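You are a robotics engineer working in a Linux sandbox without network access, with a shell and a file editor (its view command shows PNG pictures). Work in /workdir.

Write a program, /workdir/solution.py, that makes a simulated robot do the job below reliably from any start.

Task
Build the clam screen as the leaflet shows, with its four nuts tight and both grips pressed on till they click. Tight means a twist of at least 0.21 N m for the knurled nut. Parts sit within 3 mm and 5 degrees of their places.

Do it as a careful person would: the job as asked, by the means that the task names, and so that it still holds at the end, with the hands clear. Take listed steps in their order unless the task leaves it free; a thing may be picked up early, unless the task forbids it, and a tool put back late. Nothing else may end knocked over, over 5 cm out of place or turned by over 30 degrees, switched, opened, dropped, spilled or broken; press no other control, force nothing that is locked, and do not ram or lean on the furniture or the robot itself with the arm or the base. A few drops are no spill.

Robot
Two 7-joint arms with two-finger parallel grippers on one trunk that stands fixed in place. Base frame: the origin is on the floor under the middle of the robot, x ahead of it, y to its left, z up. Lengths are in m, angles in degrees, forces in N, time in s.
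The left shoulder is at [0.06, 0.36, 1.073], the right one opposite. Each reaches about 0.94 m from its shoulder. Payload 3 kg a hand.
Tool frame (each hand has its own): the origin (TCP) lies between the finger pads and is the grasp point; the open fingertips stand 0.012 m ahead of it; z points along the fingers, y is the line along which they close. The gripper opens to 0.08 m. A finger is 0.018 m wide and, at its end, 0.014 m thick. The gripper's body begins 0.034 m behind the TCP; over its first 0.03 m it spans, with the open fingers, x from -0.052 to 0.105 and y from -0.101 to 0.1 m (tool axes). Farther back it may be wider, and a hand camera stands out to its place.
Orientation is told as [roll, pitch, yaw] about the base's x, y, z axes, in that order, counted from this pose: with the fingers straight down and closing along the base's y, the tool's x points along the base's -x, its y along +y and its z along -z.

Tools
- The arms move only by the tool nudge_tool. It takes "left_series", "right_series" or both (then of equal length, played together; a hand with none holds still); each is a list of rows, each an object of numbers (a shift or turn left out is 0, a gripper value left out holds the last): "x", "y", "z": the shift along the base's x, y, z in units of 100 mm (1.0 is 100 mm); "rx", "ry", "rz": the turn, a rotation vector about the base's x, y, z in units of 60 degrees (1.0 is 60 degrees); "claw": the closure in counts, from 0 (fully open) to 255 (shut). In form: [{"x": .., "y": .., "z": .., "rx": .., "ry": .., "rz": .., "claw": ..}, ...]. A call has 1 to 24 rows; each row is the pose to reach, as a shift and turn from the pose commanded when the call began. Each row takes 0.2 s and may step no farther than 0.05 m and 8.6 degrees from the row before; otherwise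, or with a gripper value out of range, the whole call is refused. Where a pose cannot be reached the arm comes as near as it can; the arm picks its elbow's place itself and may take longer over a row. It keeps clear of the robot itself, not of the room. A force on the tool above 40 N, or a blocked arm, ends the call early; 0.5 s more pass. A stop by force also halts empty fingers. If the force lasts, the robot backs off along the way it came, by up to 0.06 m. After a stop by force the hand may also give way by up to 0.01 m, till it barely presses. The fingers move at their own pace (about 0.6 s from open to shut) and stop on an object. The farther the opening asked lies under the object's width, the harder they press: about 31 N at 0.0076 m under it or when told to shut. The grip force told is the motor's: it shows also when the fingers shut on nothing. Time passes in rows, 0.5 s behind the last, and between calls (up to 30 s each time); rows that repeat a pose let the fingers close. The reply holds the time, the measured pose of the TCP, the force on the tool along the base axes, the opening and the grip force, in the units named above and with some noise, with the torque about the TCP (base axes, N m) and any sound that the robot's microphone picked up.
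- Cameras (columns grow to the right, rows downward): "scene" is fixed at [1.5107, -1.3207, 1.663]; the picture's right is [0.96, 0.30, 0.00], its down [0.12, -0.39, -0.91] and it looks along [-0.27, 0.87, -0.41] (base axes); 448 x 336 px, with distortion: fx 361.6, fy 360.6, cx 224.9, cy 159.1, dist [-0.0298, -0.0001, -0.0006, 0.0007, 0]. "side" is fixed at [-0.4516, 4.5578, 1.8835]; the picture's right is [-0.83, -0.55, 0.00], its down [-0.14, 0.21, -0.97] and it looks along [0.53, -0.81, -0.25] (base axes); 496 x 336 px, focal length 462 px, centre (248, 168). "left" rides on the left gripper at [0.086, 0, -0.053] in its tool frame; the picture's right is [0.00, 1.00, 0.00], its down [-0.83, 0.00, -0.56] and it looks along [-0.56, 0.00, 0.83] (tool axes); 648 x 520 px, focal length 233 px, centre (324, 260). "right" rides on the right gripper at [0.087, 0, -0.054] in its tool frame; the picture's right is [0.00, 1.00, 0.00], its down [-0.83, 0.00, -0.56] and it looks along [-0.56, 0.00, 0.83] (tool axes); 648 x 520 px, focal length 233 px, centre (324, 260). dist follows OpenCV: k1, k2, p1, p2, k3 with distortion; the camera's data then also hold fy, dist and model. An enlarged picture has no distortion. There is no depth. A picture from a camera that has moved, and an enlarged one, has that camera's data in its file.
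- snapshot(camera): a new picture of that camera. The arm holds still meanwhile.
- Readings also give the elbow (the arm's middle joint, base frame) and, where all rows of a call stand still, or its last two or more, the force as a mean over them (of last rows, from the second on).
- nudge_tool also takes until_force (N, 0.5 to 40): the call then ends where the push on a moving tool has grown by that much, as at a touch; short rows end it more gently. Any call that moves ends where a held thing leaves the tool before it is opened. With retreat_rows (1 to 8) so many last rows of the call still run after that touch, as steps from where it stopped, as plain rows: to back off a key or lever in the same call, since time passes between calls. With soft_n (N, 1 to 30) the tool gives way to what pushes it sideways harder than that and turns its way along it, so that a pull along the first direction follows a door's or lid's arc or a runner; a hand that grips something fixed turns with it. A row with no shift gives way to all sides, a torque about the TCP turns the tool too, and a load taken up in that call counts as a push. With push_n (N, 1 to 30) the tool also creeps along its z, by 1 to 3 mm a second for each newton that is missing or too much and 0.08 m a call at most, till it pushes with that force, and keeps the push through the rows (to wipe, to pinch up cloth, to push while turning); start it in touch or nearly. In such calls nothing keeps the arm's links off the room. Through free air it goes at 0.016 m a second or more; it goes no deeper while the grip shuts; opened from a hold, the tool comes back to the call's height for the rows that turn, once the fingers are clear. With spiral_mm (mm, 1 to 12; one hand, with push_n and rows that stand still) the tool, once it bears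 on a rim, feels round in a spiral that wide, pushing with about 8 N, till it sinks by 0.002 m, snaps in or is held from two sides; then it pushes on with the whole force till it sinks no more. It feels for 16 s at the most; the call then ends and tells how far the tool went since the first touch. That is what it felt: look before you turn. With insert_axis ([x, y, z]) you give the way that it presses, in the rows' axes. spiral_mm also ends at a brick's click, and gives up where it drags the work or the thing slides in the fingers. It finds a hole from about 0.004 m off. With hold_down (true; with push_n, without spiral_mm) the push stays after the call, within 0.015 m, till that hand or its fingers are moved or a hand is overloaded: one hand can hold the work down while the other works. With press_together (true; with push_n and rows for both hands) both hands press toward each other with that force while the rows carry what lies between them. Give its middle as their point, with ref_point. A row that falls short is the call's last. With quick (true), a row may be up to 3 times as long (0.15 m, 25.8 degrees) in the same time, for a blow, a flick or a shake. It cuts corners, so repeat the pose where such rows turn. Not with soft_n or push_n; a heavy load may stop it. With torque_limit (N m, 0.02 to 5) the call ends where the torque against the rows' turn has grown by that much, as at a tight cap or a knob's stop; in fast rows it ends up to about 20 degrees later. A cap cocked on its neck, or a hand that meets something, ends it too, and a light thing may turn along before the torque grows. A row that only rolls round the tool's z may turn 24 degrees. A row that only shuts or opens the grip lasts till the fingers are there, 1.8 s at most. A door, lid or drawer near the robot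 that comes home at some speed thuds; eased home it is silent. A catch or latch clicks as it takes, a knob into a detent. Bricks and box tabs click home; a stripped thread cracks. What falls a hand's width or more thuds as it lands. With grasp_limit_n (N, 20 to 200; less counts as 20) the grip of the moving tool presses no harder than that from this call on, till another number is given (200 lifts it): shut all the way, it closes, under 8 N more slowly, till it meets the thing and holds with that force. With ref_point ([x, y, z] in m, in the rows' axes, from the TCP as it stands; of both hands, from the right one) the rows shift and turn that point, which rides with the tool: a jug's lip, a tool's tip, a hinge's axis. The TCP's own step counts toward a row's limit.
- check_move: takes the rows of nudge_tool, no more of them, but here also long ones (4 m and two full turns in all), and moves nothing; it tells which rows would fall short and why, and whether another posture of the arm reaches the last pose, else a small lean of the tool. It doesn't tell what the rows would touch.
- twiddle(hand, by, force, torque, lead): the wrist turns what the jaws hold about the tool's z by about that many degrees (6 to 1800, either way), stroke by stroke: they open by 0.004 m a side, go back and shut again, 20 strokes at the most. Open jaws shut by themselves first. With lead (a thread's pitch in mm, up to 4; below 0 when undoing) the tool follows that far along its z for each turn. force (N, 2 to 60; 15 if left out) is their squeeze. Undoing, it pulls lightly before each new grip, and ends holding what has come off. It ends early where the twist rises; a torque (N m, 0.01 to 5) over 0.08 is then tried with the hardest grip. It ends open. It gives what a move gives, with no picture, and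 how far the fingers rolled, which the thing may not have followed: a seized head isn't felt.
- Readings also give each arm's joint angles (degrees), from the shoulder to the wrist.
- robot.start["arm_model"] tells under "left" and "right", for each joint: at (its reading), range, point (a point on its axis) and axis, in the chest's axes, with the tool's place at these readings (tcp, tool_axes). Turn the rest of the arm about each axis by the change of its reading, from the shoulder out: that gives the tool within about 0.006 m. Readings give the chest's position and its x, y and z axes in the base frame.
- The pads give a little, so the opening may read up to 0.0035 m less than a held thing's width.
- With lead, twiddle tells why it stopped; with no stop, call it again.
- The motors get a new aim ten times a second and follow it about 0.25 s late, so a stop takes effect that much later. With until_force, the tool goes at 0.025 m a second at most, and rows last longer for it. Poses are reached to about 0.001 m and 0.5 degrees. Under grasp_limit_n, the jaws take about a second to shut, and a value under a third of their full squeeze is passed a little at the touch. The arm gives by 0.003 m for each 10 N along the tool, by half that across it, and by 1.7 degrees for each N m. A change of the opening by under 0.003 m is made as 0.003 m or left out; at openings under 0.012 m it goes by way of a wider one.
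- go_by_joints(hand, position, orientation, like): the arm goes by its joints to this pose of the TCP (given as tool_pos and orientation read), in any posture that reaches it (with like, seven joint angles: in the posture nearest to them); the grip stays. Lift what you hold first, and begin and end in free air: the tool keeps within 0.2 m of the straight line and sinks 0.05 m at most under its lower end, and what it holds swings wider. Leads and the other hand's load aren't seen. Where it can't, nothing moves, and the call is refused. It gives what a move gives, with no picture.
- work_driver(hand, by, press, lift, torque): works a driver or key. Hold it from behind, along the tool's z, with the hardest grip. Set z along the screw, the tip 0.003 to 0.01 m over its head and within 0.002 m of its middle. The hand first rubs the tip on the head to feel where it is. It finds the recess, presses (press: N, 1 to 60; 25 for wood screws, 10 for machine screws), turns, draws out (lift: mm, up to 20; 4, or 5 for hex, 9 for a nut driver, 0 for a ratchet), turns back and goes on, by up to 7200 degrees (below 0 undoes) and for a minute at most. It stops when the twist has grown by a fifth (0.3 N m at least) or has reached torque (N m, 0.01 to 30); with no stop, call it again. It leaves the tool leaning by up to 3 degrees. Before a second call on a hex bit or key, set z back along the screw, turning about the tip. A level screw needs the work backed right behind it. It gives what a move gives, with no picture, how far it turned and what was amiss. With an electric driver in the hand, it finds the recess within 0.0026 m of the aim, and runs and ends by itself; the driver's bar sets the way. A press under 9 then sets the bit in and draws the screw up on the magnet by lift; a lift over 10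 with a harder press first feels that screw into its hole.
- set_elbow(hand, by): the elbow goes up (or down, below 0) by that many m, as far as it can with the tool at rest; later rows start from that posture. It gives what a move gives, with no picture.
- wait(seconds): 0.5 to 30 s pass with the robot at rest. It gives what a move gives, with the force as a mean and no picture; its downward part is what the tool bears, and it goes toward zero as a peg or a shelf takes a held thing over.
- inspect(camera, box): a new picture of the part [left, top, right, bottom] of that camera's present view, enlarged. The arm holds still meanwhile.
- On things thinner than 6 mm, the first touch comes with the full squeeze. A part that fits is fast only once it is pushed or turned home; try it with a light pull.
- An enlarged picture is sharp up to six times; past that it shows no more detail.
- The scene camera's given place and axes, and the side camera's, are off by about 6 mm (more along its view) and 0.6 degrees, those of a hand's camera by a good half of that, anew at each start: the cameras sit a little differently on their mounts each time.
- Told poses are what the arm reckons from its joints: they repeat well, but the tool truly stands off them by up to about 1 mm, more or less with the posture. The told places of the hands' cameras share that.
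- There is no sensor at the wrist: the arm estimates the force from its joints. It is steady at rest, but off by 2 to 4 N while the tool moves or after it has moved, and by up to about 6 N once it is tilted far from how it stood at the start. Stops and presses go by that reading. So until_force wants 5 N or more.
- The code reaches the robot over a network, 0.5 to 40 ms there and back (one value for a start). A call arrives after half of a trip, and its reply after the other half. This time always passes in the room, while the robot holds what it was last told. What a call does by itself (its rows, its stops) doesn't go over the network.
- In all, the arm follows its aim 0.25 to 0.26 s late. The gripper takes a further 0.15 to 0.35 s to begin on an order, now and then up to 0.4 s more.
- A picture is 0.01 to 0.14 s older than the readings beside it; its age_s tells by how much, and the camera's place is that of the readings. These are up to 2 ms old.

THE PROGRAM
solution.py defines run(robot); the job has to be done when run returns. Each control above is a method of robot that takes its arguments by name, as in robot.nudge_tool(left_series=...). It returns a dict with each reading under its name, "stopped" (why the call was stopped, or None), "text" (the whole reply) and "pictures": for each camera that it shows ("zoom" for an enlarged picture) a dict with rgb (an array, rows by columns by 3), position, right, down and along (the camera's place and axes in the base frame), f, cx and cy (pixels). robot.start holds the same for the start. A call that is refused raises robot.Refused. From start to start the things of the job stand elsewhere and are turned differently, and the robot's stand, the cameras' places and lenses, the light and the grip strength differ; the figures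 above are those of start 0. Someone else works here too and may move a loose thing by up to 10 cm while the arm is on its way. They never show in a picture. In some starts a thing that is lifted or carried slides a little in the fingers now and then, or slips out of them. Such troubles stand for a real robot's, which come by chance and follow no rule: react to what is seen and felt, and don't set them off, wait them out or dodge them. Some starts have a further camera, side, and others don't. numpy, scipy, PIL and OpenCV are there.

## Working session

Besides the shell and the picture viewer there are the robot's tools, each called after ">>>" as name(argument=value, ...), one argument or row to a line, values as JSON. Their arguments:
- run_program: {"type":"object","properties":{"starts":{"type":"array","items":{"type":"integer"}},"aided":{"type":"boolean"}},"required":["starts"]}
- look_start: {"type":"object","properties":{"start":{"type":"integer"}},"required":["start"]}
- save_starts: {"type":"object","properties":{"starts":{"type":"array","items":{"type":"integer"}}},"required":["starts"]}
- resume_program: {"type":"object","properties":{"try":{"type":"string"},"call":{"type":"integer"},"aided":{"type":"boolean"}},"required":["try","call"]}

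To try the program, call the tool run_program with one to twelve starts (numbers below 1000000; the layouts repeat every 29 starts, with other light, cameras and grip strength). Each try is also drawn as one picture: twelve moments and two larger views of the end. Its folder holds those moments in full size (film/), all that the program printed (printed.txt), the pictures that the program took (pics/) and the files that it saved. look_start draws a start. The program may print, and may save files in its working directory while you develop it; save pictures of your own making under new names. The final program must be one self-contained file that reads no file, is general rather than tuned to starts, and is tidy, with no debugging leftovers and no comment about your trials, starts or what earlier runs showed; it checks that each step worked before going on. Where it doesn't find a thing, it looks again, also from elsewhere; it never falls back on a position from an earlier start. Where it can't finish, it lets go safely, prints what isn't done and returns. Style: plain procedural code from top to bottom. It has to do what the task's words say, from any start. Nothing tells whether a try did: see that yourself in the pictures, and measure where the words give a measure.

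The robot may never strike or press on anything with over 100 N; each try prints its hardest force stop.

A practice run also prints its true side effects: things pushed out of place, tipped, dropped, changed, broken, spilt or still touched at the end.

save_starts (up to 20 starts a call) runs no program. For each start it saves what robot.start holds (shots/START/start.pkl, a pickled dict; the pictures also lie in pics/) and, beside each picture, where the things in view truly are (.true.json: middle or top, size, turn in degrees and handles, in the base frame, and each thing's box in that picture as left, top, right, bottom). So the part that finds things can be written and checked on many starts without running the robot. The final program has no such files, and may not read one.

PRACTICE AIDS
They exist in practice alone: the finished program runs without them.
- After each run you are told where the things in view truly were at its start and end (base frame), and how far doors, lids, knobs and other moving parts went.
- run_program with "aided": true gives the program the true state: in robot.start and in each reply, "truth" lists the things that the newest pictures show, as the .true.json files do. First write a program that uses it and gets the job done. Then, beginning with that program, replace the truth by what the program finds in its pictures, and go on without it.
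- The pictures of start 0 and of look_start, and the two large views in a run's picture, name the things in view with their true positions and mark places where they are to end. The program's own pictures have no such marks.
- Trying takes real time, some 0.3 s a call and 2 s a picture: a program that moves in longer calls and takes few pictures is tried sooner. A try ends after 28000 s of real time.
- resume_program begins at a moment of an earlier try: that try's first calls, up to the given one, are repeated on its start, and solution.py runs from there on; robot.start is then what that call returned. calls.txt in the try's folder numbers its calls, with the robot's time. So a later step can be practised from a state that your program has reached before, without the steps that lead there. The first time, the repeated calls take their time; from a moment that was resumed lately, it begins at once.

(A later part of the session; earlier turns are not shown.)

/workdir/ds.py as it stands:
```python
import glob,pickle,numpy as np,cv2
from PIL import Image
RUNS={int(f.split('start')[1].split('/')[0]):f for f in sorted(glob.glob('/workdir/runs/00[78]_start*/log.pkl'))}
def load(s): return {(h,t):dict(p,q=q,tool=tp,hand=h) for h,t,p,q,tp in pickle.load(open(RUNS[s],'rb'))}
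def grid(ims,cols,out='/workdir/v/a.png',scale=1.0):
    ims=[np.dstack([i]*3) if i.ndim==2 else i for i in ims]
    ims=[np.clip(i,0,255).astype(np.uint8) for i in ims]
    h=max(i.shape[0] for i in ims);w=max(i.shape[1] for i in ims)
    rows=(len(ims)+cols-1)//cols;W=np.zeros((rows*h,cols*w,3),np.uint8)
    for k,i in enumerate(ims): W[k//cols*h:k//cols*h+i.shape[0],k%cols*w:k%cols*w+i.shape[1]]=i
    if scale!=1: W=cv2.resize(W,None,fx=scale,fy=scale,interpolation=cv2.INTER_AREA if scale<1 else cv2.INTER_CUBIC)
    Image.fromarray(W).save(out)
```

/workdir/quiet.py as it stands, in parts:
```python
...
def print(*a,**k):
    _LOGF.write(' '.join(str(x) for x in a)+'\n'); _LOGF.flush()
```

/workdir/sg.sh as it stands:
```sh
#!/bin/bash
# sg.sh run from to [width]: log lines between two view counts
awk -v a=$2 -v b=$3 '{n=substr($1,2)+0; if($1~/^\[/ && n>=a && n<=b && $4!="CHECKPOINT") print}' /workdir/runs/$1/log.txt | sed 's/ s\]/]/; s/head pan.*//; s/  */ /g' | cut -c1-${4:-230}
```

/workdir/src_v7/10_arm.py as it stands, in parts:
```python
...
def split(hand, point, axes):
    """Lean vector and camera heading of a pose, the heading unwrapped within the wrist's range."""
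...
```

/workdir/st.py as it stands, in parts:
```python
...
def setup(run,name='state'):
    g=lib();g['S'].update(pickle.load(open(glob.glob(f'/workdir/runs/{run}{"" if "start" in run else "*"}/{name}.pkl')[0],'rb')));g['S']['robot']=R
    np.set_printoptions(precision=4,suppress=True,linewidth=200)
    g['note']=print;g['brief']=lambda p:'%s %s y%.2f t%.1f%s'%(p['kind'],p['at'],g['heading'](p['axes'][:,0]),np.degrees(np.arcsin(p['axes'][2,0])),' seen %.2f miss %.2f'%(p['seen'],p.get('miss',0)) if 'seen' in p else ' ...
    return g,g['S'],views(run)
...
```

View /workdir/v/a.png

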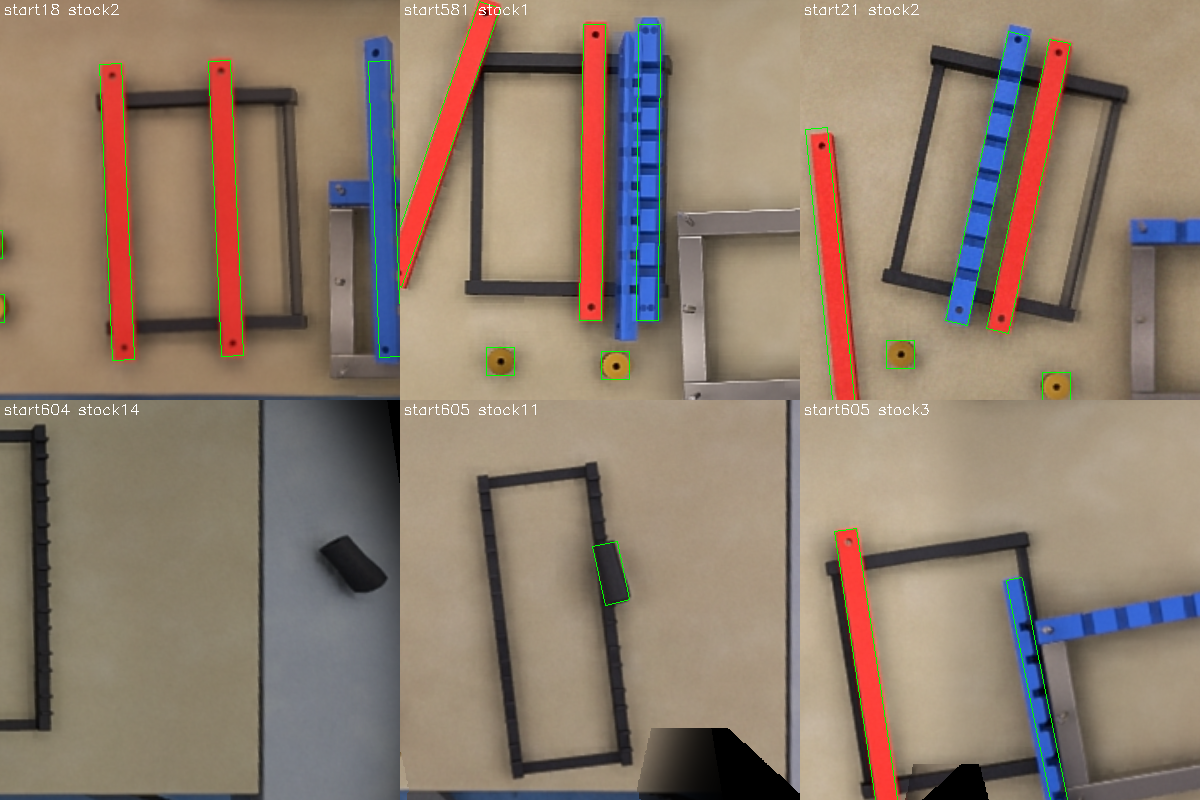

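```bash
cd /workdir; ./sg.sh 036_start604 130 160 250 | grep -v 'seated\|gripped\| set ' | head -34; grep 'stock frame' runs/036_start604/log.txt | tail -2 | cut -c1-200; python3 - <<'E'
from st import *
g,S,V=setup('036_start604','stock14'); print([(p['at'],p['seen'],p['score']) for p in S['loose']])
E
```

```text
[130 c494 946s] plan 1.664 right nut [ 0.5311 -0.4746 0.729 ] y-0.00 t-0.0 seen 0.73 miss 0.00 nut [0.708 0.0533 0.774 ] y-130.48 t0.0 [-0. 0. 0.]
[132 c499 956s] lie {'nut': '0.994', 'leaning': '0.981', 'on edge': '1.000', 'upturned': '0.957'}
[132 c499 956s] take right nut [ 0.5311 -0.4746 0.729 ] y-0.00 t-0.0 seen 0.73 miss 0.00 -> on edge [ 0.5331 -0.4746 0.7335] y176.00 t0.0 seen 0.86 miss 0.00 E-2,-0,-4 y-15 t0 hold [0. 0. 0.0055] 0.042 1.548
[132 c499 956s] shift right 12.9 on edge [ 0.592 -0.62 0.7335] y-116.05 t0.0 on edge
[135 c507 971s] lie {'nut': '1.000', 'leaning': '0.981', 'on edge': '0.998', 'upturned': '0.932'}
[135 c507 971s] take right on edge [ 0.5331 -0.4746 0.7335] y176.00 t0.0 seen 0.86 miss 0.00 -> nut [ 0.5315 -0.4752 0.729 ] y176.00 t0.0 seen 0.89 miss 1.08 E-1,0,0 t0 hold [-0.006 0. 0.001] 0.042 4.557
[135 c507 971s] plan 1.665 right nut [ 0.5315 -0.4752 0.729 ] y176.00 t0.0 seen 0.89 miss 1.08 nut [0.708 0.0533 0.774 ] y49.52 t0.0 [ 0. 0. -0.]
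[137 c511 977s] lie {'nut': '0.992', 'leaning': '0.981', 'on edge': '1.000', 'upturned': '0.971'}
[137 c511 977s] take right nut [ 0.5315 -0.4752 0.729 ] y176.00 t0.0 seen 0.89 miss 1.08 -> on edge [ 0.5335 -0.4752 0.7335] y168.00 t0.0 seen 0.83 miss 0.00 E-3,0,-4 y-7 t0 hold [0. 0. 0.0055] 0.042 1.549
[137 c511 977s] shift right 12.93 on edge [ 0.592 -0.62 0.7335] y-116.05 t0.0 on edge
[140 c519 994s] lie {'nut': '1.000', 'leaning': '0.981', 'on edge': '0.952', 'upturned': '0.938'}
[140 c519 994s] take right on edge [ 0.5335 -0.4752 0.7335] y168.00 t0.0 seen 0.83 miss 1.08 -> nut [ 0.5319 -0.4748 0.729 ] y168.00 t0.0 seen 0.92 miss 1.16 E-1,-0,0 t0 hold [0. 0. 0.001] 0.032 4.584
[140 c519 994s] plan 1.665 right nut [ 0.5319 -0.4748 0.729 ] y168.00 t0.0 seen 0.92 miss 1.16 nut [0.708 0.0533 0.774 ] y29.52 t0.0 [ 0. 0. -0.]
[142 c523 1001s] lie {'nut': '0.994', 'leaning': '0.982', 'on edge': '1.000', 'upturned': '0.961'}
[142 c523 1001s] take right nut [ 0.5319 -0.4748 0.729 ] y168.00 t0.0 seen 0.92 miss 1.16 -> on edge [ 0.5339 -0.4758 0.7335] y168.00 t0.0 seen 0.85 miss 0.00 E-3,1,-4 y-7 t0 hold [0. 0. 0.0055] 0.042 1.55
[142 c523 1001s] shift right 12.93 on edge [ 0.592 -0.62 0.7335] y-116.05 t0.0 on edge
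[145 c531 1018s] lie {'nut': '1.000', 'leaning': '0.982', 'on edge': '0.951', 'upturned': '0.930'}
[145 c531 1018s] take right on edge [ 0.5339 -0.4758 0.7335] y168.00 t0.0 seen 0.85 miss 1.16 -> nut [ 0.5318 -0.4748 0.729 ] y168.00 t0.0 seen 0.89 miss 1.14 E-1,-0,0 t0 hold [0. 0. 0.001] 0.032 4.586
[145 c531 1018s] plan 1.665 right nut [ 0.5318 -0.4748 0.729 ] y168.00 t0.0 seen 0.89 miss 1.14 nut [0.708 0.0533 0.774 ] y29.52 t0.0 [ 0. 0. -0.]
[147 c535 1024s] lie {'nut': '0.999', 'leaning': '0.985', 'on edge': '1.000', 'upturned': '0.969'}
[147 c535 1024s] take right nut [ 0.5318 -0.4748 0.729 ] y168.00 t0.0 seen 0.89 miss 1.14 -> on edge [ 0.5338 -0.4748 0.7335] y176.00 t0.0 seen 0.85 miss 0.00 E-3,-0,-4 y-15 t0 hold [0. 0. 0.0055] 0.042 1.549
[147 c535 1024s] shift right 12.9 on edge [ 0.592 -0.62 0.7335] y-116.05 t0.0 on edge
[150 c543 1040s] lie {'nut': '0.997', 'leaning': '0.981', 'on edge': '1.000', 'upturned': '0.915'}
[150 c543 1040s] take right on edge [ 0.5338 -0.4748 0.7335] y176.00 t0.0 seen 0.85 miss 1.14 -> on edge [ 0.5338 -0.4748 0.7335] y-176.00 t0.0 seen 0.82 miss 0.00 E-3,-0,-4 y-23 t0 hold [-0.006 0. 0.001] 0.042 4.558
[150 c551 1057s] shift right 2.301 on edge [ 0.656 -0.63 0.7302] y65.63 t78.0 nut
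[153 c557 1066s] lie {'nut': '1.000', 'leaning': '0.893', 'on edge': '0.896', 'upturned': '0.886'}
[153 c557 1066s] take right on edge [ 0.592 -0.62 0.7335] y-116.05 t0.0 -> nut [ 0.5908 -0.6223 0.729 ] y-116.05 t-0.0 seen 0.92 miss 0.73 E-1,0,0 t0 hold [-0.0033 0. 0.0064] 0.042 1.798
[153 c557 1066s] TROUBLE the work does not advance build
[157 c569 1090s] lie {'nut': '1.000', 'leaning': '0.940', 'on edge': '0.883', 'upturned': '0.865'}
[157 c569 1090s] lie {'nut': '1.000', 'leaning': '0.948', 'on edge': '0.885', 'upturned': '0.844'}
[157 c569 1090s] lie {'nut': '1.000', 'leaning': '0.995', 'on edge': '0.986', 'upturned': '0.972'}
[157 c569 1090s] lie {'nut': '1.000', 'leaning': '0.970', 'on edge': '0.967', 'upturned': '0.980'}
[157 c569 1090s] stock frame [ 0.6223 -0.0808 0.7298] y89.49 t-0.2 seen 0.96 miss 0.81 nu nu nu nu gr gr ['E-0,0,0 t0', 'E-0,1,0 t0', 'X', 'X', 'E-0,1,0 y-88 t88', 'E-1,-1,-0 y-82 t88']
[157 c569 1090s] plan 1.722 left nut [0.5693 0.1809 0.729 ] y-0.00 t-0.0 seen 0.90 miss 0.00 nut [0.7085 0.0536 0.7734] y149.49 t-0.2 [ 0. 0. -0.]
[213 c806 1554s] stock frame [ 0.6223 -0.0802  0.7304] y89.27 t-0.1 seen 0.82 miss 1.11 gr  ['X']
[217 c818 1582s] stock frame [ 0.623  -0.0804  0.73  ] y89.30 t-0.1 seen 0.85 miss 1.00 gr  ['X']
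[(array([0.8827, 0.1274, 0.732 ]), 0.5972222222222222, np.float64(0.576068639755249))]
```

```bash
cd /workdir; python3 - <<'E'
import re,glob,numpy as np
up=[];fall=[]
for f in sorted(glob.glob('runs/02[6-9]*/log.txt')+glob.glob('runs/03*/log.txt')):
    L=open(f).read().splitlines()
    for a,b in zip(L,L[1:]):
        m=re.search(r"lie \{'nut': '(\S+)', 'leaning': '(\S+)', 'on edge': '(\S+)', 'upturned': '(\S+)'",a)
        t=re.search(r'\] take .* E\S+ (?:y\S+ )?t(\d+) hold',b)
        if m and t:
            s=np.array(m.groups(),float); (up if int(t[1])<10 else fall).append((round(s[0]-s[1:].max(),3),int(t[1]),f[5:-8]))
print(len(up),sorted(up)[:14]); print(len(fall),sorted(fall)[::-1][:14])
E
```

```text
236 [(np.float64(-0.946), 0, '028_start248'), (np.float64(-0.945), 0, '028_start248'), (np.float64(-0.927), 0, '028_start248'), (np.float64(-0.918), 0, '028_start248'), (np.float64(-0.916), 0, '028_start248'), (np.float64(-0.913), 0, '028_start248'), (np.float64(-0.905), 0, '028_start248'), (np.float64(-0.518), 0, '028_start248'), (np.float64(-0.51), 0, '028_start248'), (np.float64(-0.508), 0, '028_start248'), (np.float64(-0.507), 0, '028_start248'), (np.float64(-0.507), 0, '028_start248'), (np.float64(-0.506), 0, '028_start248'), (np.float64(-0.502), 0, '028_start248')]
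14 [(np.float64(-0.045), 180, '026_start27'), (np.float64(-0.064), 90, '026_start27'), (np.float64(-0.083), 90, '026_start27'), (np.float64(-0.092), 90, '031_start234'), (np.float64(-0.1), 90, '031_start32'), (np.float64(-0.112), 180, '027_start25'), (np.float64(-0.112), 90, '026_start27'), (np.float64(-0.123), 90, '027_start12'), (np.float64(-0.128), 180, '027_start25'), (np.float64(-0.159), 180, '031_start234'), (np.float64(-0.185), 180, '027_start12'), (np.float64(-0.2), 90, '026_start27'), (np.float64(-0.221), 90, '027_start12'), (np.float64(-0.328), 90, '027_start12')]
```

```bash
cd /workdir; cat > t43.py <<'E'
from st import *
import re
def feat(g,vs,p):
    out=[]
    for v in vs:
        pts=g['placed'](p,np.array([[(0.033*i+d,0,0.008) for d in np.linspace(-0.012,0.012,25)] for i in range(-3,4)]))
        ok=g['in_sight'](v,pts).all(1)
        if ok.sum()<2: continue
        pr=np.log(g['sample'](v,v['rgb'][...,2],pts)[ok]+4.)
        out.append(np.median(np.median(pr,1)-np.percentile(pr,10,axis=1)))
    return np.round(out,2)
for run in sorted(glob.glob('runs/036*')):
    run=run[5:]; g,S,V=setup(run); g['note']=lambda *a:0
    for m in re.finditer(r'\[(\d+) c\d+ \d+s\] take \w+ .*-> blue \[([^\]]*)\] y(\S+) t(\S+) seen (\S+) .* (t\d+|X) hold',open('runs/%s/log.txt'%run).read()):
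        p=g['make_part']('blue',*map(float,m[2].split()),float(m[3])); p['axes']=p['axes']@g['turn']([0,-np.radians(float(m[4])),0]); n=int(m[1])
        print(run,n,m[6],m[5],feat(g,V[n-3:n],p))
E
python3 t43.py
```

```text
036_start1 34 t0 0.88 [0.61 0.68 0.77]
036_start1 41 t0 0.98 [0.54 0.67 0.77]
036_start1 47 t0 0.86 [0.54 0.36 0.42]
036_start11 32 t0 0.92 [0.64 0.61 0.78]
036_start11 39 t0 0.90 [0.65]
036_start11 63 t0 0.95 [0.5  0.54 0.6 ]
036_start11 69 t0 0.93 [0.44 0.57 0.68]
036_start18 41 t0 1.00 [0.47 0.7  0.8 ]
036_start18 47 t0 0.88 [0.44 0.73 0.83]
036_start18 54 t158 0.72 [0.01 0.01 0.01]
036_start18 67 t174 0.91 [0.01 0.01 0.01]
036_start20 33 t0 0.91 [0.57 0.72 0.65]
036_start20 39 t0 0.94 [0.59 0.64 0.72]
036_start20 46 t0 0.99 [0.62 0.34 0.62]
036_start21 30 t0 0.91 [0.59 0.66 0.74]
036_start21 37 t0 0.84 [0.55 0.57 0.7 ]
036_start23 32 t0 0.90 [0.51 0.64 0.71]
036_start23 43 t0 0.89 [0.53 0.56 0.61]
036_start23 49 t0 0.91 [0.63 0.62 0.62]
036_start581 34 t0 0.91 [0.62 0.7  0.8 ]
036_start581 41 t0 0.66 [0.66 0.42 0.55]
036_start581 48 t90 0.77 [0.64 0.04 0.85]
036_start581 55 t0 0.79 [0.75 0.8  0.82]
036_start581 62 t0 0.79 [0.67 0.37 0.57]
036_start581 69 t90 0.88 [0.69 0.66]
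036_start604 32 t0 0.88 [0.57 0.58 0.65]
036_start604 38 t0 0.90 [0.54 0.48 0.74]
036_start604 48 t13 0.89 [0.5  0.46 0.53]
036_start605 36 t0 0.93 [0.37 0.7  0.72]
036_start605 43 t4 0.73 [0.47 0.28 0.61]
036_start605 50 t3 0.61 [0.5  0.56 0.63]
036_start605 59 t90 0.68 [0.01 0.83 0.14]
036_start605 64 t90 0.71 [0.53 0.87 0.19]
036_start605 69 t90 0.69 [1.02 0.88 0.16]
036_start605 79 t0 0.93 [0.53 0.48 0.61]
036_start606 41 t0 0.85 [0.56 0.66 0.69]
036_start606 48 t0 0.87 [0.55 0.64 0.7 ]
036_start606 54 t0 0.89 [0.51 0.67 0.71]
```

```bash
cd /workdir && ls && wc -l src/* && cat fin.sh mk.sh ed.py
```

```text
__pycache__
base.py
cal0.py
dev.py
dn.py
dr.py
ds.py
e1.py
e2.py
e3.py
e4.py
e5.py
e6.py
e7.py
e8.py
e9.py
ed.py
fin.sh
final_v8.py
kin.py
lg.py
mk.sh
mont.py
nl.py
off.py
p1.py
p2.py
p3.py
p4.py
p5.py
p6.py
p7.py
pics
pv.py
quiet.py
runs
sg.sh
shots
solution.py
src
src_v1
src_v2
src_v3
src_v4
src_v4pre
src_v5
src_v6
src_v7
st.py
start0
t1.py
t10.py
t11.py
t12.py
t13.py
t14.py
t15.py
t16.py
t17.py
t18.py
t19.py
t2.py
t20.py
t21.py
t22.py
t23.py
t24.py
t25.py
t26.py
t27.py
t28.py
t29.py
t3.py
t30.py
t31.py
t32.py
t33.py
t34.py
t35.py
t4.py
t40.py
t41.py
t42.py
t43.py
t5.py
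t6.py
t7.py
t8.py
t9.py
tb.py
truths.py
tv.py
tw.py
v
   40 src/00_head.py
  202 src/10_arm.py
   77 src/20_see.py
  140 src/30_chart.py
  134 src/40_fit.py
  216 src/50_find.py
  294 src/60_plan.py
  328 src/70_handle.py
  267 src/80_build.py
  103 src/90_run.py
 1801 total
#!/bin/bash
cd /workdir; cat src/*.py | grep -v '#D$' | python3 -c "import sys; print(sys.stdin.read().rstrip())" > solution.py; python3 -m py_compile solution.py
python3 - <<'P'
import ast,re
s=open('/workdir/solution.py').read(); t=ast.parse(s)
names=[n.name for n in t.body if isinstance(n,ast.FunctionDef)]+[x.id for n in t.body if isinstance(n,ast.Assign) for x in n.targets if isinstance(x,ast.Name)]
print('unused',[n for n in names if len(re.findall(r'\b%s\b'%n,s))<2 and n!='run'])
import builtins
glob=set(names)|{'Trouble'}|{a.asname or a.name for n in t.body if isinstance(n,(ast.Import,ast.ImportFrom)) for a in n.names}
for f in [n for n in t.body if isinstance(n,ast.FunctionDef)]:
    st={n.id for n in ast.walk(f) if isinstance(n,ast.Name) and isinstance(n.ctx,ast.Store)}|{n.arg for n in ast.walk(f) if isinstance(n,ast.arg)}|{n.name for n in ast.walk(f) if isinstance(n,(ast.FunctionDef,ast.ExceptHandler)) and n is not f and n.name}
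    ld={n.id for n in ast.walk(f) if isinstance(n,ast.Name) and isinstance(n.ctx,ast.Load)}
    if ld-st-glob-set(dir(builtins)): print('undefined',f.name,ld-st-glob-set(dir(builtins)))
    if st-ld-{'_'}: print('never read',f.name,st-ld-{'_'})
    if st&set(names): print('shadows',f.name,st&set(names))
print(len(s.splitlines()),'lines, longest',max(map(len,s.splitlines())))
P
#!/bin/bash
cd /workdir; cat src/*.py dev.py "$@" > solution.py; python3 -m py_compile solution.py
def sub(f,a,b,n=1):
    f='/workdir/src/'+f if not f.startswith('/') else f
    import glob; f=glob.glob(f+'*')[0]
    s=open(f).read(); assert s.count(a)>=1,(f,a); assert n==0 or s.count(a)==n,(f,a,s.count(a)); open(f,'w').write(s.replace(a,b))
def func(f,name,new):
    import glob,re; f=glob.glob('/workdir/src/'+f+'*')[0]; s=open(f).read()
    i=s.index('def '+name+'('); m=re.search(r'\n\n\n',s[i:]); j=i+m.end() if m else len(s)
    open(f,'w').write(s[:i]+(new.strip('\n')+'\n\n\n' if new.strip() else '')+s[j:])
def add(f,new):
    import glob; f=glob.glob('/workdir/src/'+f+'*')[0]; open(f,'a').write(new.strip('\n')+'\n\n\n')
```

```bash
cd /workdir && cat src/00_head.py src/10_arm.py src/20_see.py src/30_chart.py
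```

```text
"""Builds the clam screen: notched strips, bars, clamp strips, nuts and grips, in that order."""
import contextlib
import math

import cv2
import numpy as np
from scipy import ndimage
from scipy.optimize import least_squares
from scipy.spatial.distance import cdist
from scipy.spatial.transform import Rotation

SIDE = {'left': 1, 'right': -1}
UP = np.array([0., 0., 1.])
TABLE = 0.720

# Length, width and height of the parts as they lie. A part's x runs along it, a grip's towards its bore.
# 'tipped' is a notched strip on its side, with the notches towards its y.
# A nut that has fallen comes to rest in one of three ways, with its top tilted towards its x by TILT.
FALLEN = ('leaning', 'on edge', 'upturned')
TILT = {'nut': 0, 'leaning': 41, 'on edge': 90, 'upturned': 180}
SIZE = {'frame': (0.300, 0.194, 0.020), 'blue': (0.296, 0.022, 0.016), 'tipped': (0.296, 0.016, 0.022),
        'red': (0.296, 0.022, 0.009), 'bar': (0.192, 0.012, 0.012), 'grip': (0.060, 0.025, 0.025), 'nut': (0.028, 0.028, 0.018),
        'leaning': (0.030, 0.028, 0.022), 'on edge': (0.018, 0.028, 0.028), 'upturned': (0.028, 0.028, 0.018)}
MATERIAL = {'frame': 'steel', 'blue': 'blue', 'tipped': 'blue', 'red': 'red', 'bar': 'steel', 'nut': 'brass', 'grip': 'dark'}
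NAME = {'blue': 'notched strip', 'tipped': 'notched strip', 'bar': 'bar', 'red': 'clamp strip', 'grip': 'grip',
        **dict.fromkeys(TILT, 'nut')}
NEEDED = {'blue': 2, 'bar': 7, 'red': 2, 'nut': 4, 'grip': 2}
TIGHT = 0.21

# Posts of the frame, from its middle: place, radius and height of the tip.
STUDS = [(u, v, 0.003, 0.049) for v in (-0.085, 0.085) for u in (0.135, -0.135)]
PEGS = [(u, 0., 0.004, 0.032) for u in (0.138, -0.138)]

S = {}


class Trouble(Exception):
    """A step did not go as planned."""


# ---------------------------------------------------------------- geometry

def turn(vector):
    return Rotation.from_rotvec(vector).as_matrix()


def spin(yaw):
    return turn(UP * math.radians(yaw))


def heading(vector):
    return math.degrees(math.atan2(vector[1], vector[0]))


def towards(yaw):
    return spin(yaw)[:, 0]


def wrap(angle, period=360):
    return (angle + period / 2) % period - period / 2


def unit(vector):
    return vector / np.linalg.norm(vector, axis=-1, keepdims=True)


def angle_between(axes, other):
    return np.degrees(np.arccos(np.clip(((axes * other).sum((-2, -1)) - 1) / 2, -1, 1)))


def at_height(point, z):
    return np.array([point[0], point[1], z])


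def tool(side, pitch=0., roll=0.):
    """Tool axes with the camera towards the heading `side`; pitch lifts the camera, roll leans sideways."""
    return (spin(side) @ turn([math.radians(roll), 0, 0]) @ turn([0, -math.radians(pitch), 0])
            @ np.diag([1., -1., -1.]))


def bearing(hand, point):
    return heading([point[0] - 0.06, point[1] - 0.36 * SIDE[hand]])


def split(hand, point, axes):
    """Lean vector and camera heading of a pose, the heading unwrapped within the wrist's range."""
    normal = np.cross(-UP, axes[:, 2])
    size = np.linalg.norm(normal)
    lean = normal / max(size, 1e-9) * math.atan2(size, -axes[2, 2])
    middle = bearing(hand, point) + 135 * SIDE[hand]
    return lean, middle + wrap(heading((turn(-lean) @ axes)[:, 0]) - middle)


# ---------------------------------------------------------------- arm model

def forward(hand, joints):
    start = S['robot'].start
    model = start['arm_model'][hand]
    axes = np.tile(np.eye(3), (len(joints), 1, 1))
    shift = np.tile(start['chest position'], (len(joints), 1))
    lines, points = [], []
    for j in range(7):
        line, point = unit(np.array(model['axis'][j])), np.array(model['point'][j])
        lines.append(axes @ line)
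        points.append(axes @ point + shift)
        axes = axes @ turn(np.radians(joints[:, j] - model['at'][j])[:, None] * line)
        shift = points[-1] - axes @ point
    tcp = axes @ np.array(model['tcp']) + shift
    lines, points = np.stack(lines, 2), np.stack(points, 2)
    jacobian = np.concatenate([np.cross(lines, tcp[:, :, None] - points, axis=1), 0.2 * lines], 1)
    return tcp, axes @ np.array(model['tool_axes']).T, jacobian


def postures(hand, poses):
    """Joint angles for each pose, and the degrees left to the nearest limit (negative: out of reach)."""
    goal, goal_axes = np.array([p for p, _ in poses]), np.array([r for _, r in poses])
    low, high = np.array(S['robot'].start['arm_model'][hand]['range'], float).T
    low[3] = 30
    rest = np.array([[-bearing(hand, p) * SIDE[hand], 25, 0, 105, 0, 45,
                      (split(hand, p, r)[1] - bearing(hand, p)) * SIDE[hand] - 180] for p, r in poses])
    joints = rest.copy()
    for i in range(60):
        tcp, axes, jacobian = forward(hand, joints)
        twist = Rotation.from_matrix(goal_axes @ axes.transpose(0, 2, 1)).as_rotvec()
        error = np.concatenate([goal - tcp, 0.2 * twist], 1)
        back = jacobian.transpose(0, 2, 1)
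        inverse = back @ np.linalg.inv(jacobian @ back + 4e-4 * np.eye(6))
        inward = np.clip(low + 25 - joints, 0, None) - np.clip(joints - high + 25, 0, None)
        pull = np.radians((rest - joints) * [0, 0, 0.1, 0, 0.03, 0, 0] + 0.3 * inward)[:, :, None] * (i < 45)
        step = np.degrees(inverse @ (error[:, :, None] - jacobian @ pull) + pull)[:, :, 0]
        joints = np.clip(joints + step / np.maximum(1, np.abs(step).max(1, keepdims=True) / 12), low, high)
    miss = np.linalg.norm(error, axis=1)
    return joints, np.where(miss < 0.001, np.minimum(joints - low, high - joints).min(1), -1000 * miss)


# ---------------------------------------------------------------- motion

def act(name, **arguments):
    reply = getattr(S['robot'], name)(**arguments)
    if 'left_tool_pos' in reply:
        S['reading'] = reply
        S['sounds'] += ' '.join(line for line in reply['text'].splitlines() if line.startswith('heard'))
    watch(name, reply)  #D
    return reply


def reading(hand, name):
    return np.array(S['reading'][hand + '_' + name])


def pose(hand):
    axes = Rotation.from_euler('xyz', reading(hand, 'orientation'), degrees=True).as_matrix() @ tool(180)
    return reading(hand, 'tool_pos') - UP * S['sag'][hand], axes


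def claw_for(width):
    return float(np.clip(255 * (1 - width / 0.08), 0, 255))


def play(series, width=None, **options):
    """Runs each hand through its poses, one a row; returns the reply of the last call."""
    for first in range(0, max(map(len, series.values())), 20):
        rows = {}
        for hand, poses in series.items():
            origin, start = S['aim'][hand]
            steps = [[*(point - origin) * 10, *Rotation.from_matrix(axes @ start.T).as_rotvec(degrees=True) / 60]
                     + ([] if width is None else [claw_for(width)]) for point, axes in poses[first:first + 20]]
            rows[hand + '_series'] = [dict(zip(('x', 'y', 'z', 'rx', 'ry', 'rz', 'claw'), map(float, s))) for s in steps]
        reply = act('nudge_tool', **rows, **options)
        short = 'out of reach' in reply['text']
        yielded = reply['stopped'] or short or 'push_n' in options or 'soft_n' in options
        for hand, poses in series.items():
            S['aim'][hand] = pose(hand) if yielded else poses[first:first + 20][-1]
        if short:
            raise Trouble('an arm fell short')
        if reply['stopped']:
            break
    return reply


def path(hand, start, goal, step):
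    (origin, origin_axes), (point, axes) = start, goal
    lean0, side0 = split(hand, origin, origin_axes)
    lean1, side1 = split(hand, point, axes)
    angle = abs(side1 - side0) + np.degrees(np.linalg.norm(lean1 - lean0))
    count = max(1, math.ceil(max(np.linalg.norm(point - origin) / step, angle / 8.4)))
    return [(origin + (point - origin) * t, turn(lean0 + (lean1 - lean0) * t) @ tool(side0 + (side1 - side0) * t))
            for t in np.arange(1, count + 1) / count]


def advance(hand, point=None, axes=None, width=None, step=0.04, **options):
    """Straight move; returns why it stopped early, or None."""
    point = S['aim'][hand][0] if point is None else np.array(point, float)
    poses = path(hand, S['aim'][hand], (point, S['aim'][hand][1] if axes is None else axes), step)
    return play({hand: poses + poses[-1:]}, width, **options)['stopped']


def move(hand, *goal, **options):
    stopped = advance(hand, *goal, **options)
    if stopped:
        raise Trouble(stopped)


def settle(hand):
    """In free air, makes up for what pushes and stops have left between the hand and its aim."""
    goal, measured = S['aim'][hand], pose(hand)
    if np.linalg.norm(measured[0] - goal[0]) > 0.0018 or angle_between(measured[1], goal[1]) > 0.8:
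        note('settle', hand, ((measured[0] - goal[0]) * 1000).round(1), angle_between(measured[1], goal[1]))  #D
        S['aim'][hand] = measured
        move(hand, *goal)


def unwind(hand):
    """Turns the open hand about its fingers till the last joint is well inside its range."""
    point, axes = S['aim'][hand]
    joint = reading(hand, 'joint angles')[6]
    excess = (joint - np.clip(joint, -135, 45)) * SIDE[hand]
    if abs(excess) > 1:
        play({hand: [(point, axes @ spin(yaw)) for yaw in np.linspace(0, excess, 6)[1:]]})


def set_jaws(hand, width):
    """Opens or shuts the fingers, once more if a force halts them; returns the opening reached."""
    for _ in range(2):
        if not play({hand: [S['aim'][hand]] * 4}, width)['stopped']:
            break
    return float(reading(hand, 'gripper_width'))


def repose(hand, point, axes):
    """Goes to a pose in free air by the joints, into the model's own posture."""
    joints = postures(hand, [(point, axes)])[0][0]
    angles = Rotation.from_matrix(axes @ tool(180).T).as_euler('xyz', degrees=True)
    try:
        act('go_by_joints', hand=hand, position=(point + UP * S['sag'][hand]).tolist(), orientation=angles.tolist(),
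            like=joints.tolist())
    except S['robot'].Refused:
        return False
    S['aim'][hand] = pose(hand)
    return True


# ---------------------------------------------------------------- cameras

EYE = np.array([0.0865, 0, -0.0535])
CAMERA = np.array([[0, -0.8267, -0.5627], [1, 0, 0], [0, -0.5627, 0.8267]])


def mounted(view, error=None):
    """The view with its camera's pose: that of the tool, put right by the mount's shift and turn and by the arm's sag."""
    error = np.r_[S['mount'][view['hand']], S['sag'][view['hand']]] if error is None else error
    point, axes = view['told'][0] - UP * error[6], view['told'][1]
    return dict(view, tool=(point, axes), eye=point + axes @ (EYE + error[:3]), axes=axes @ CAMERA @ turn(error[3:6]), layers={})


def project(view, points):
    local = (points - view['eye']) @ view['axes']
    return local[..., :2] / np.maximum(local[..., 2:], 1e-3) * view['f'] + [view['cx'], view['cy']]


def on_plane(view, pixels, z):
    flat = (np.asarray(pixels, float) - [view['cx'], view['cy']]) / view['f']
    ray = np.concatenate([flat, np.ones_like(flat[..., :1])], -1) @ view['axes'].T
    return view['eye'] + ray * (z - view['eye'][2]) / np.minimum(ray[..., 2:], -1e-6)


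def sample(view, image, points):
    pixels = (project(view, points) - 0.5).astype(np.float32)
    return cv2.remap(image, pixels[..., 0], pixels[..., 1], cv2.INTER_LINEAR, borderMode=cv2.BORDER_REPLICATE)


def look(hand):
    picture = act('snapshot', camera=hand)['pictures'][hand]
    told = reading(hand, 'tool_pos'), pose(hand)[1]
    view = mounted(dict(picture, hand=hand, told=told, width=float(reading(hand, 'gripper_width'))))
    keep(view)  #D
    return view


def eye_pose(point, axes, distance, pixel=(324, 260)):
    """TCP pose that shows a point at the given pixel and distance."""
    ray = CAMERA @ unit(np.array([pixel[0] - 324, pixel[1] - 260, 233.]))
    return point - axes @ (EYE + ray * distance), axes


def hole_at(view, guess, span, radius=0.0037):
    """Middle of the dark hole within `span` of the guess, on the guess's level, or None."""
    ticks = np.arange(-span - 0.008, span + 0.0081, 0.00025)
    grid = guess + np.stack(np.broadcast_arrays(ticks[:, None], ticks[None], 0.), -1)
    image = view['rgb'].max(2).astype(np.float32)
    patch = sample(view, image, grid)
    reach = np.hypot(*np.mgrid[-28:29, -28:29]) * 0.00025
    core, rim = (cv2.filter2D(patch, -1, k / k.sum()) for k in
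                 (reach < radius - 0.0003, (reach > radius + 0.0007) & (reach < 0.007)))
    depth = (1 - core / np.maximum(rim, 1))[32:-32, 32:-32]
    if depth.max() < 0.3:
        return None
    middle = grid[32:-32, 32:-32].reshape(-1, 3)[depth.argmax()]
    spokes = np.array([towards(a) for a in np.arange(32) * 11.25])
    radii, each = np.arange(0.001, 0.0071, 0.0001), np.arange(32)
    terms = np.c_[spokes[:, :2], np.ones(32)]
    for _ in range(3):
        profile = sample(view, image, middle + spokes[:, None] * radii[:, None])
        level = (np.median(profile[:, -12:], axis=1) + np.percentile(profile[:, :15], 30)) / 2
        dark = profile < level[:, None]
        good = dark.any(1) & ~dark[:, -1]
        if good.sum() < 20:
            return None
        last = np.minimum(len(radii) - 1 - dark[:, ::-1].argmax(1), len(radii) - 2)
        rise = np.maximum(profile[each, last + 1] - profile[each, last], 1e-3)
        edge, weight = radii[last] + 0.0001 * (level - profile[each, last]) / rise, good * 1.
        for _ in range(4):
            circle = np.linalg.lstsq(terms * weight[:, None], edge * weight, rcond=None)[0]
            miss = edge - terms @ circle
            weight = good / np.sqrt(1 + (miss / 0.0002) ** 4)
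        middle = middle + [circle[0], circle[1], 0]
    return middle if abs(circle[2] - radius + 0.0002) < 0.0009 and np.median(np.abs(miss)) < 0.0003 else None


# ---------------------------------------------------------------- colours and the chart of the table

CELL = 0.002
GRID = np.stack(np.meshgrid(np.arange(0.44, 1.06, CELL), np.arange(-0.84, 0.76, CELL), [0.], indexing='ij'), -1)[:, :, 0]


def cell_of(points):
    index = np.rint((np.asarray(points)[..., :2] - GRID[0, 0, :2]) / CELL).astype(int)
    return np.clip(index[..., 0], 0, GRID.shape[0] - 1), np.clip(index[..., 1], 0, GRID.shape[1] - 1)


def raw_tones(rgb):
    red, green, blue = np.log(rgb.astype(np.float32) + 4).transpose(2, 0, 1)
    return np.stack([red - green, blue - (red + green) / 2, (red + green + blue) / 3], -1)


def learn_table(view):
    """Notes the table's own colour as this camera shows it."""
    tones = sample(view, raw_tones(view['rgb']), GRID[80:250:2, 170:-150:2] + UP * TABLE).reshape(-1, 3)
    usual = np.median(tones, 0)
    for _ in range(3):
        usual = np.median(tones[np.abs(tones - usual)[:, :2].max(1) < 0.06], 0)
    S['usual'][view['hand']] = usual


def in_sight(view, points):
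    """Which points lie in the picture and aren't hidden by the hand or by the view's `hidden` shapes."""
    origin, axes = view['tool']
    free = np.zeros(view['rgb'].shape[:2], np.uint8)
    free[2:-2, 2:-2] = 1
    half = view['width'] / 2
    shapes = [[(x, sign * (half + y), z) for x in (-0.013, 0.013) for y, z in
               ((-0.004, 0.017), (0.017, 0.017), (-0.004, -0.02), (0.034, -0.036), (0.004, -0.036))] for sign in (1, -1)]
    shapes.append([(x, y, z) for x in (-0.06, 0.033) for y in (-0.11, 0.11) for z in (-0.029, -0.05)])
    for shape in [origin + np.array(shape) @ axes.T for shape in shapes] + view.get('hidden', []):
        outline = project(view, shape)
        cv2.fillConvexPoly(free, cv2.convexHull(np.clip(outline, -2e4, 2e4).astype(np.int32)), 0)
    return (sample(view, free, points) > 0) & ((points - view['eye']) @ view['axes'][:, 2] > 0.01)


def ramp(value, low, high):
    return np.clip((value - low) / (high - low), 0, 1)


def paint(tone, name):
    """How much the tones look like a material, from 0 to 1."""
    red, cool, light = tone[..., 0], tone[..., 1], tone[..., 2]
    if name == 'red':
        return ramp(red, 0.45, 0.8)
    if name == 'blue':
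        return ramp(cool - 0.5 * red, 0.45, 0.8)
    if name == 'brass':
        return ramp(-cool - 0.8 * np.maximum(red - 0.15, 0), 0.15, 0.4)
    plain = ramp(np.abs(red), 0.35, 0.2)
    if name == 'black':
        return ramp(-light, 0.6, 0.9) * plain * ramp(cool, -0.1, 0.0)
    if name == 'dark':
        return plain * (ramp(-light, 0.2, 1.4) + ramp(cool, -0.02, 0.25) * ramp(-light, 0.3, 0.6)) * 0.6
    if name == 'steel':
        return ramp(cool, 0.02, 0.1) * ramp(cool - 0.5 * red, 0.65, 0.5) * plain * ramp(light, -1.0, -0.65)
    return ramp(np.hypot(red, cool), 0.09, 0.05) * ramp(light, -1.0, -0.7)


def chart(views, z, *materials):
    """Where the materials show on the level z, each cell taken mostly from the steepest view."""
    points = GRID + UP * z
    total, weights = 0, 1e-9
    for view in views:
        weight = in_sight(view, points) * unit(view['eye'] - points)[..., 2] ** 20
        total = total + sample(view, layer(view, materials), points) * weight
        weights = weights + weight
    return (total / weights).astype(np.float32)


def layer(view, materials):
    if materials not in view['layers']:
        tone = raw_tones(view['rgb']) - S['usual'][view['hand']]
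        view['layers'][materials] = np.max([paint(tone, name) for name in materials], 0)
    return view['layers'][materials]


def table_top(views):
    """Distance of each cell from the table's rim, zero off the table."""
    labels, _ = ndimage.label(ndimage.binary_opening(chart(views, TABLE, 'table') > 0.5, iterations=3))
    large = np.isin(labels, 1 + np.flatnonzero(np.bincount(labels[:, 210:-190].ravel())[1:] > 3000))
    hull = cv2.convexHull(cv2.findNonZero(large.astype(np.uint8)))
    return ndimage.distance_transform_edt(cv2.fillConvexPoly(np.zeros(large.shape, np.uint8), hull, 1)) * CELL


def matches(image, around, shape, radius, count, least, allowed):
    """Places (x, y, yaw, score) where `image` fills a shape and `around` leaves the zones round it empty.

    shape(along, across) gives the zones, the filled one first, from the distances to its middle.
    """
    size = int(radius / CELL) + 1
    x, y = np.mgrid[-size:size + 1, -size:size + 1] * CELL
    rows, columns = np.nonzero(image > 0.5)
    found = []
    if not len(rows):
        return found
    window = np.s_[max(0, rows.min() - size):rows.max() + size, max(0, columns.min() - size):columns.max() + size]
    best, angles = np.full(image[window].shape, -1.), np.zeros(image[window].shape)
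    for yaw in np.arange(0, 180, 180 / size):
        cos, sin, _ = towards(yaw)
        zones = shape(np.abs(x * cos + y * sin), np.abs(y * cos - x * sin))
        means = [cv2.filter2D(source[window], -1, zone / zone.sum(), borderType=cv2.BORDER_CONSTANT)
                 for source, zone in zip((image, around, around), zones)]
        score = means[0] - np.max(means[1:], 0)
        angles[score > best] = yaw
        best = np.maximum(best, score)
    best[~allowed[window]] = -1
    while len(found) < count and best.max() > least:
        cell = np.unravel_index(best.argmax(), best.shape)
        found.append((*GRID[window][cell][:2], angles[cell], best[cell]))
        along, across, _ = np.abs((GRID[window] - GRID[window][cell]) @ spin(angles[cell])).transpose(2, 0, 1)
        same_way = np.abs(wrap(angles - angles[cell], 180)) < 20
        best[shape(along / 1.6, across / 1.6)[0] & same_way | shape(along * 1.5, across)[0]] = -1
    return found


def oblong(length, width, gap, ends=False):
    def zones(along, across):
        along, across = along - length / 2, across - width / 2
        core, beyond = (along < 0) & (across < 0), np.maximum(along, across) < gap
        if ends:
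            return core, beyond & (across > 0.002) & (along < 0), beyond & (along > 0.003) & (across < 0)
        return core, beyond & ~core
    return zones


def ring(along, across):
    off = np.abs(np.maximum(along - 0.138, across - 0.085))
    return off < 0.01, (off > 0.013) & (off < 0.025)


def disc(radius):
    size = int(radius / CELL)
    return (np.hypot(*np.mgrid[-size:size + 1, -size:size + 1]) * CELL <= radius).astype(np.uint8)
```

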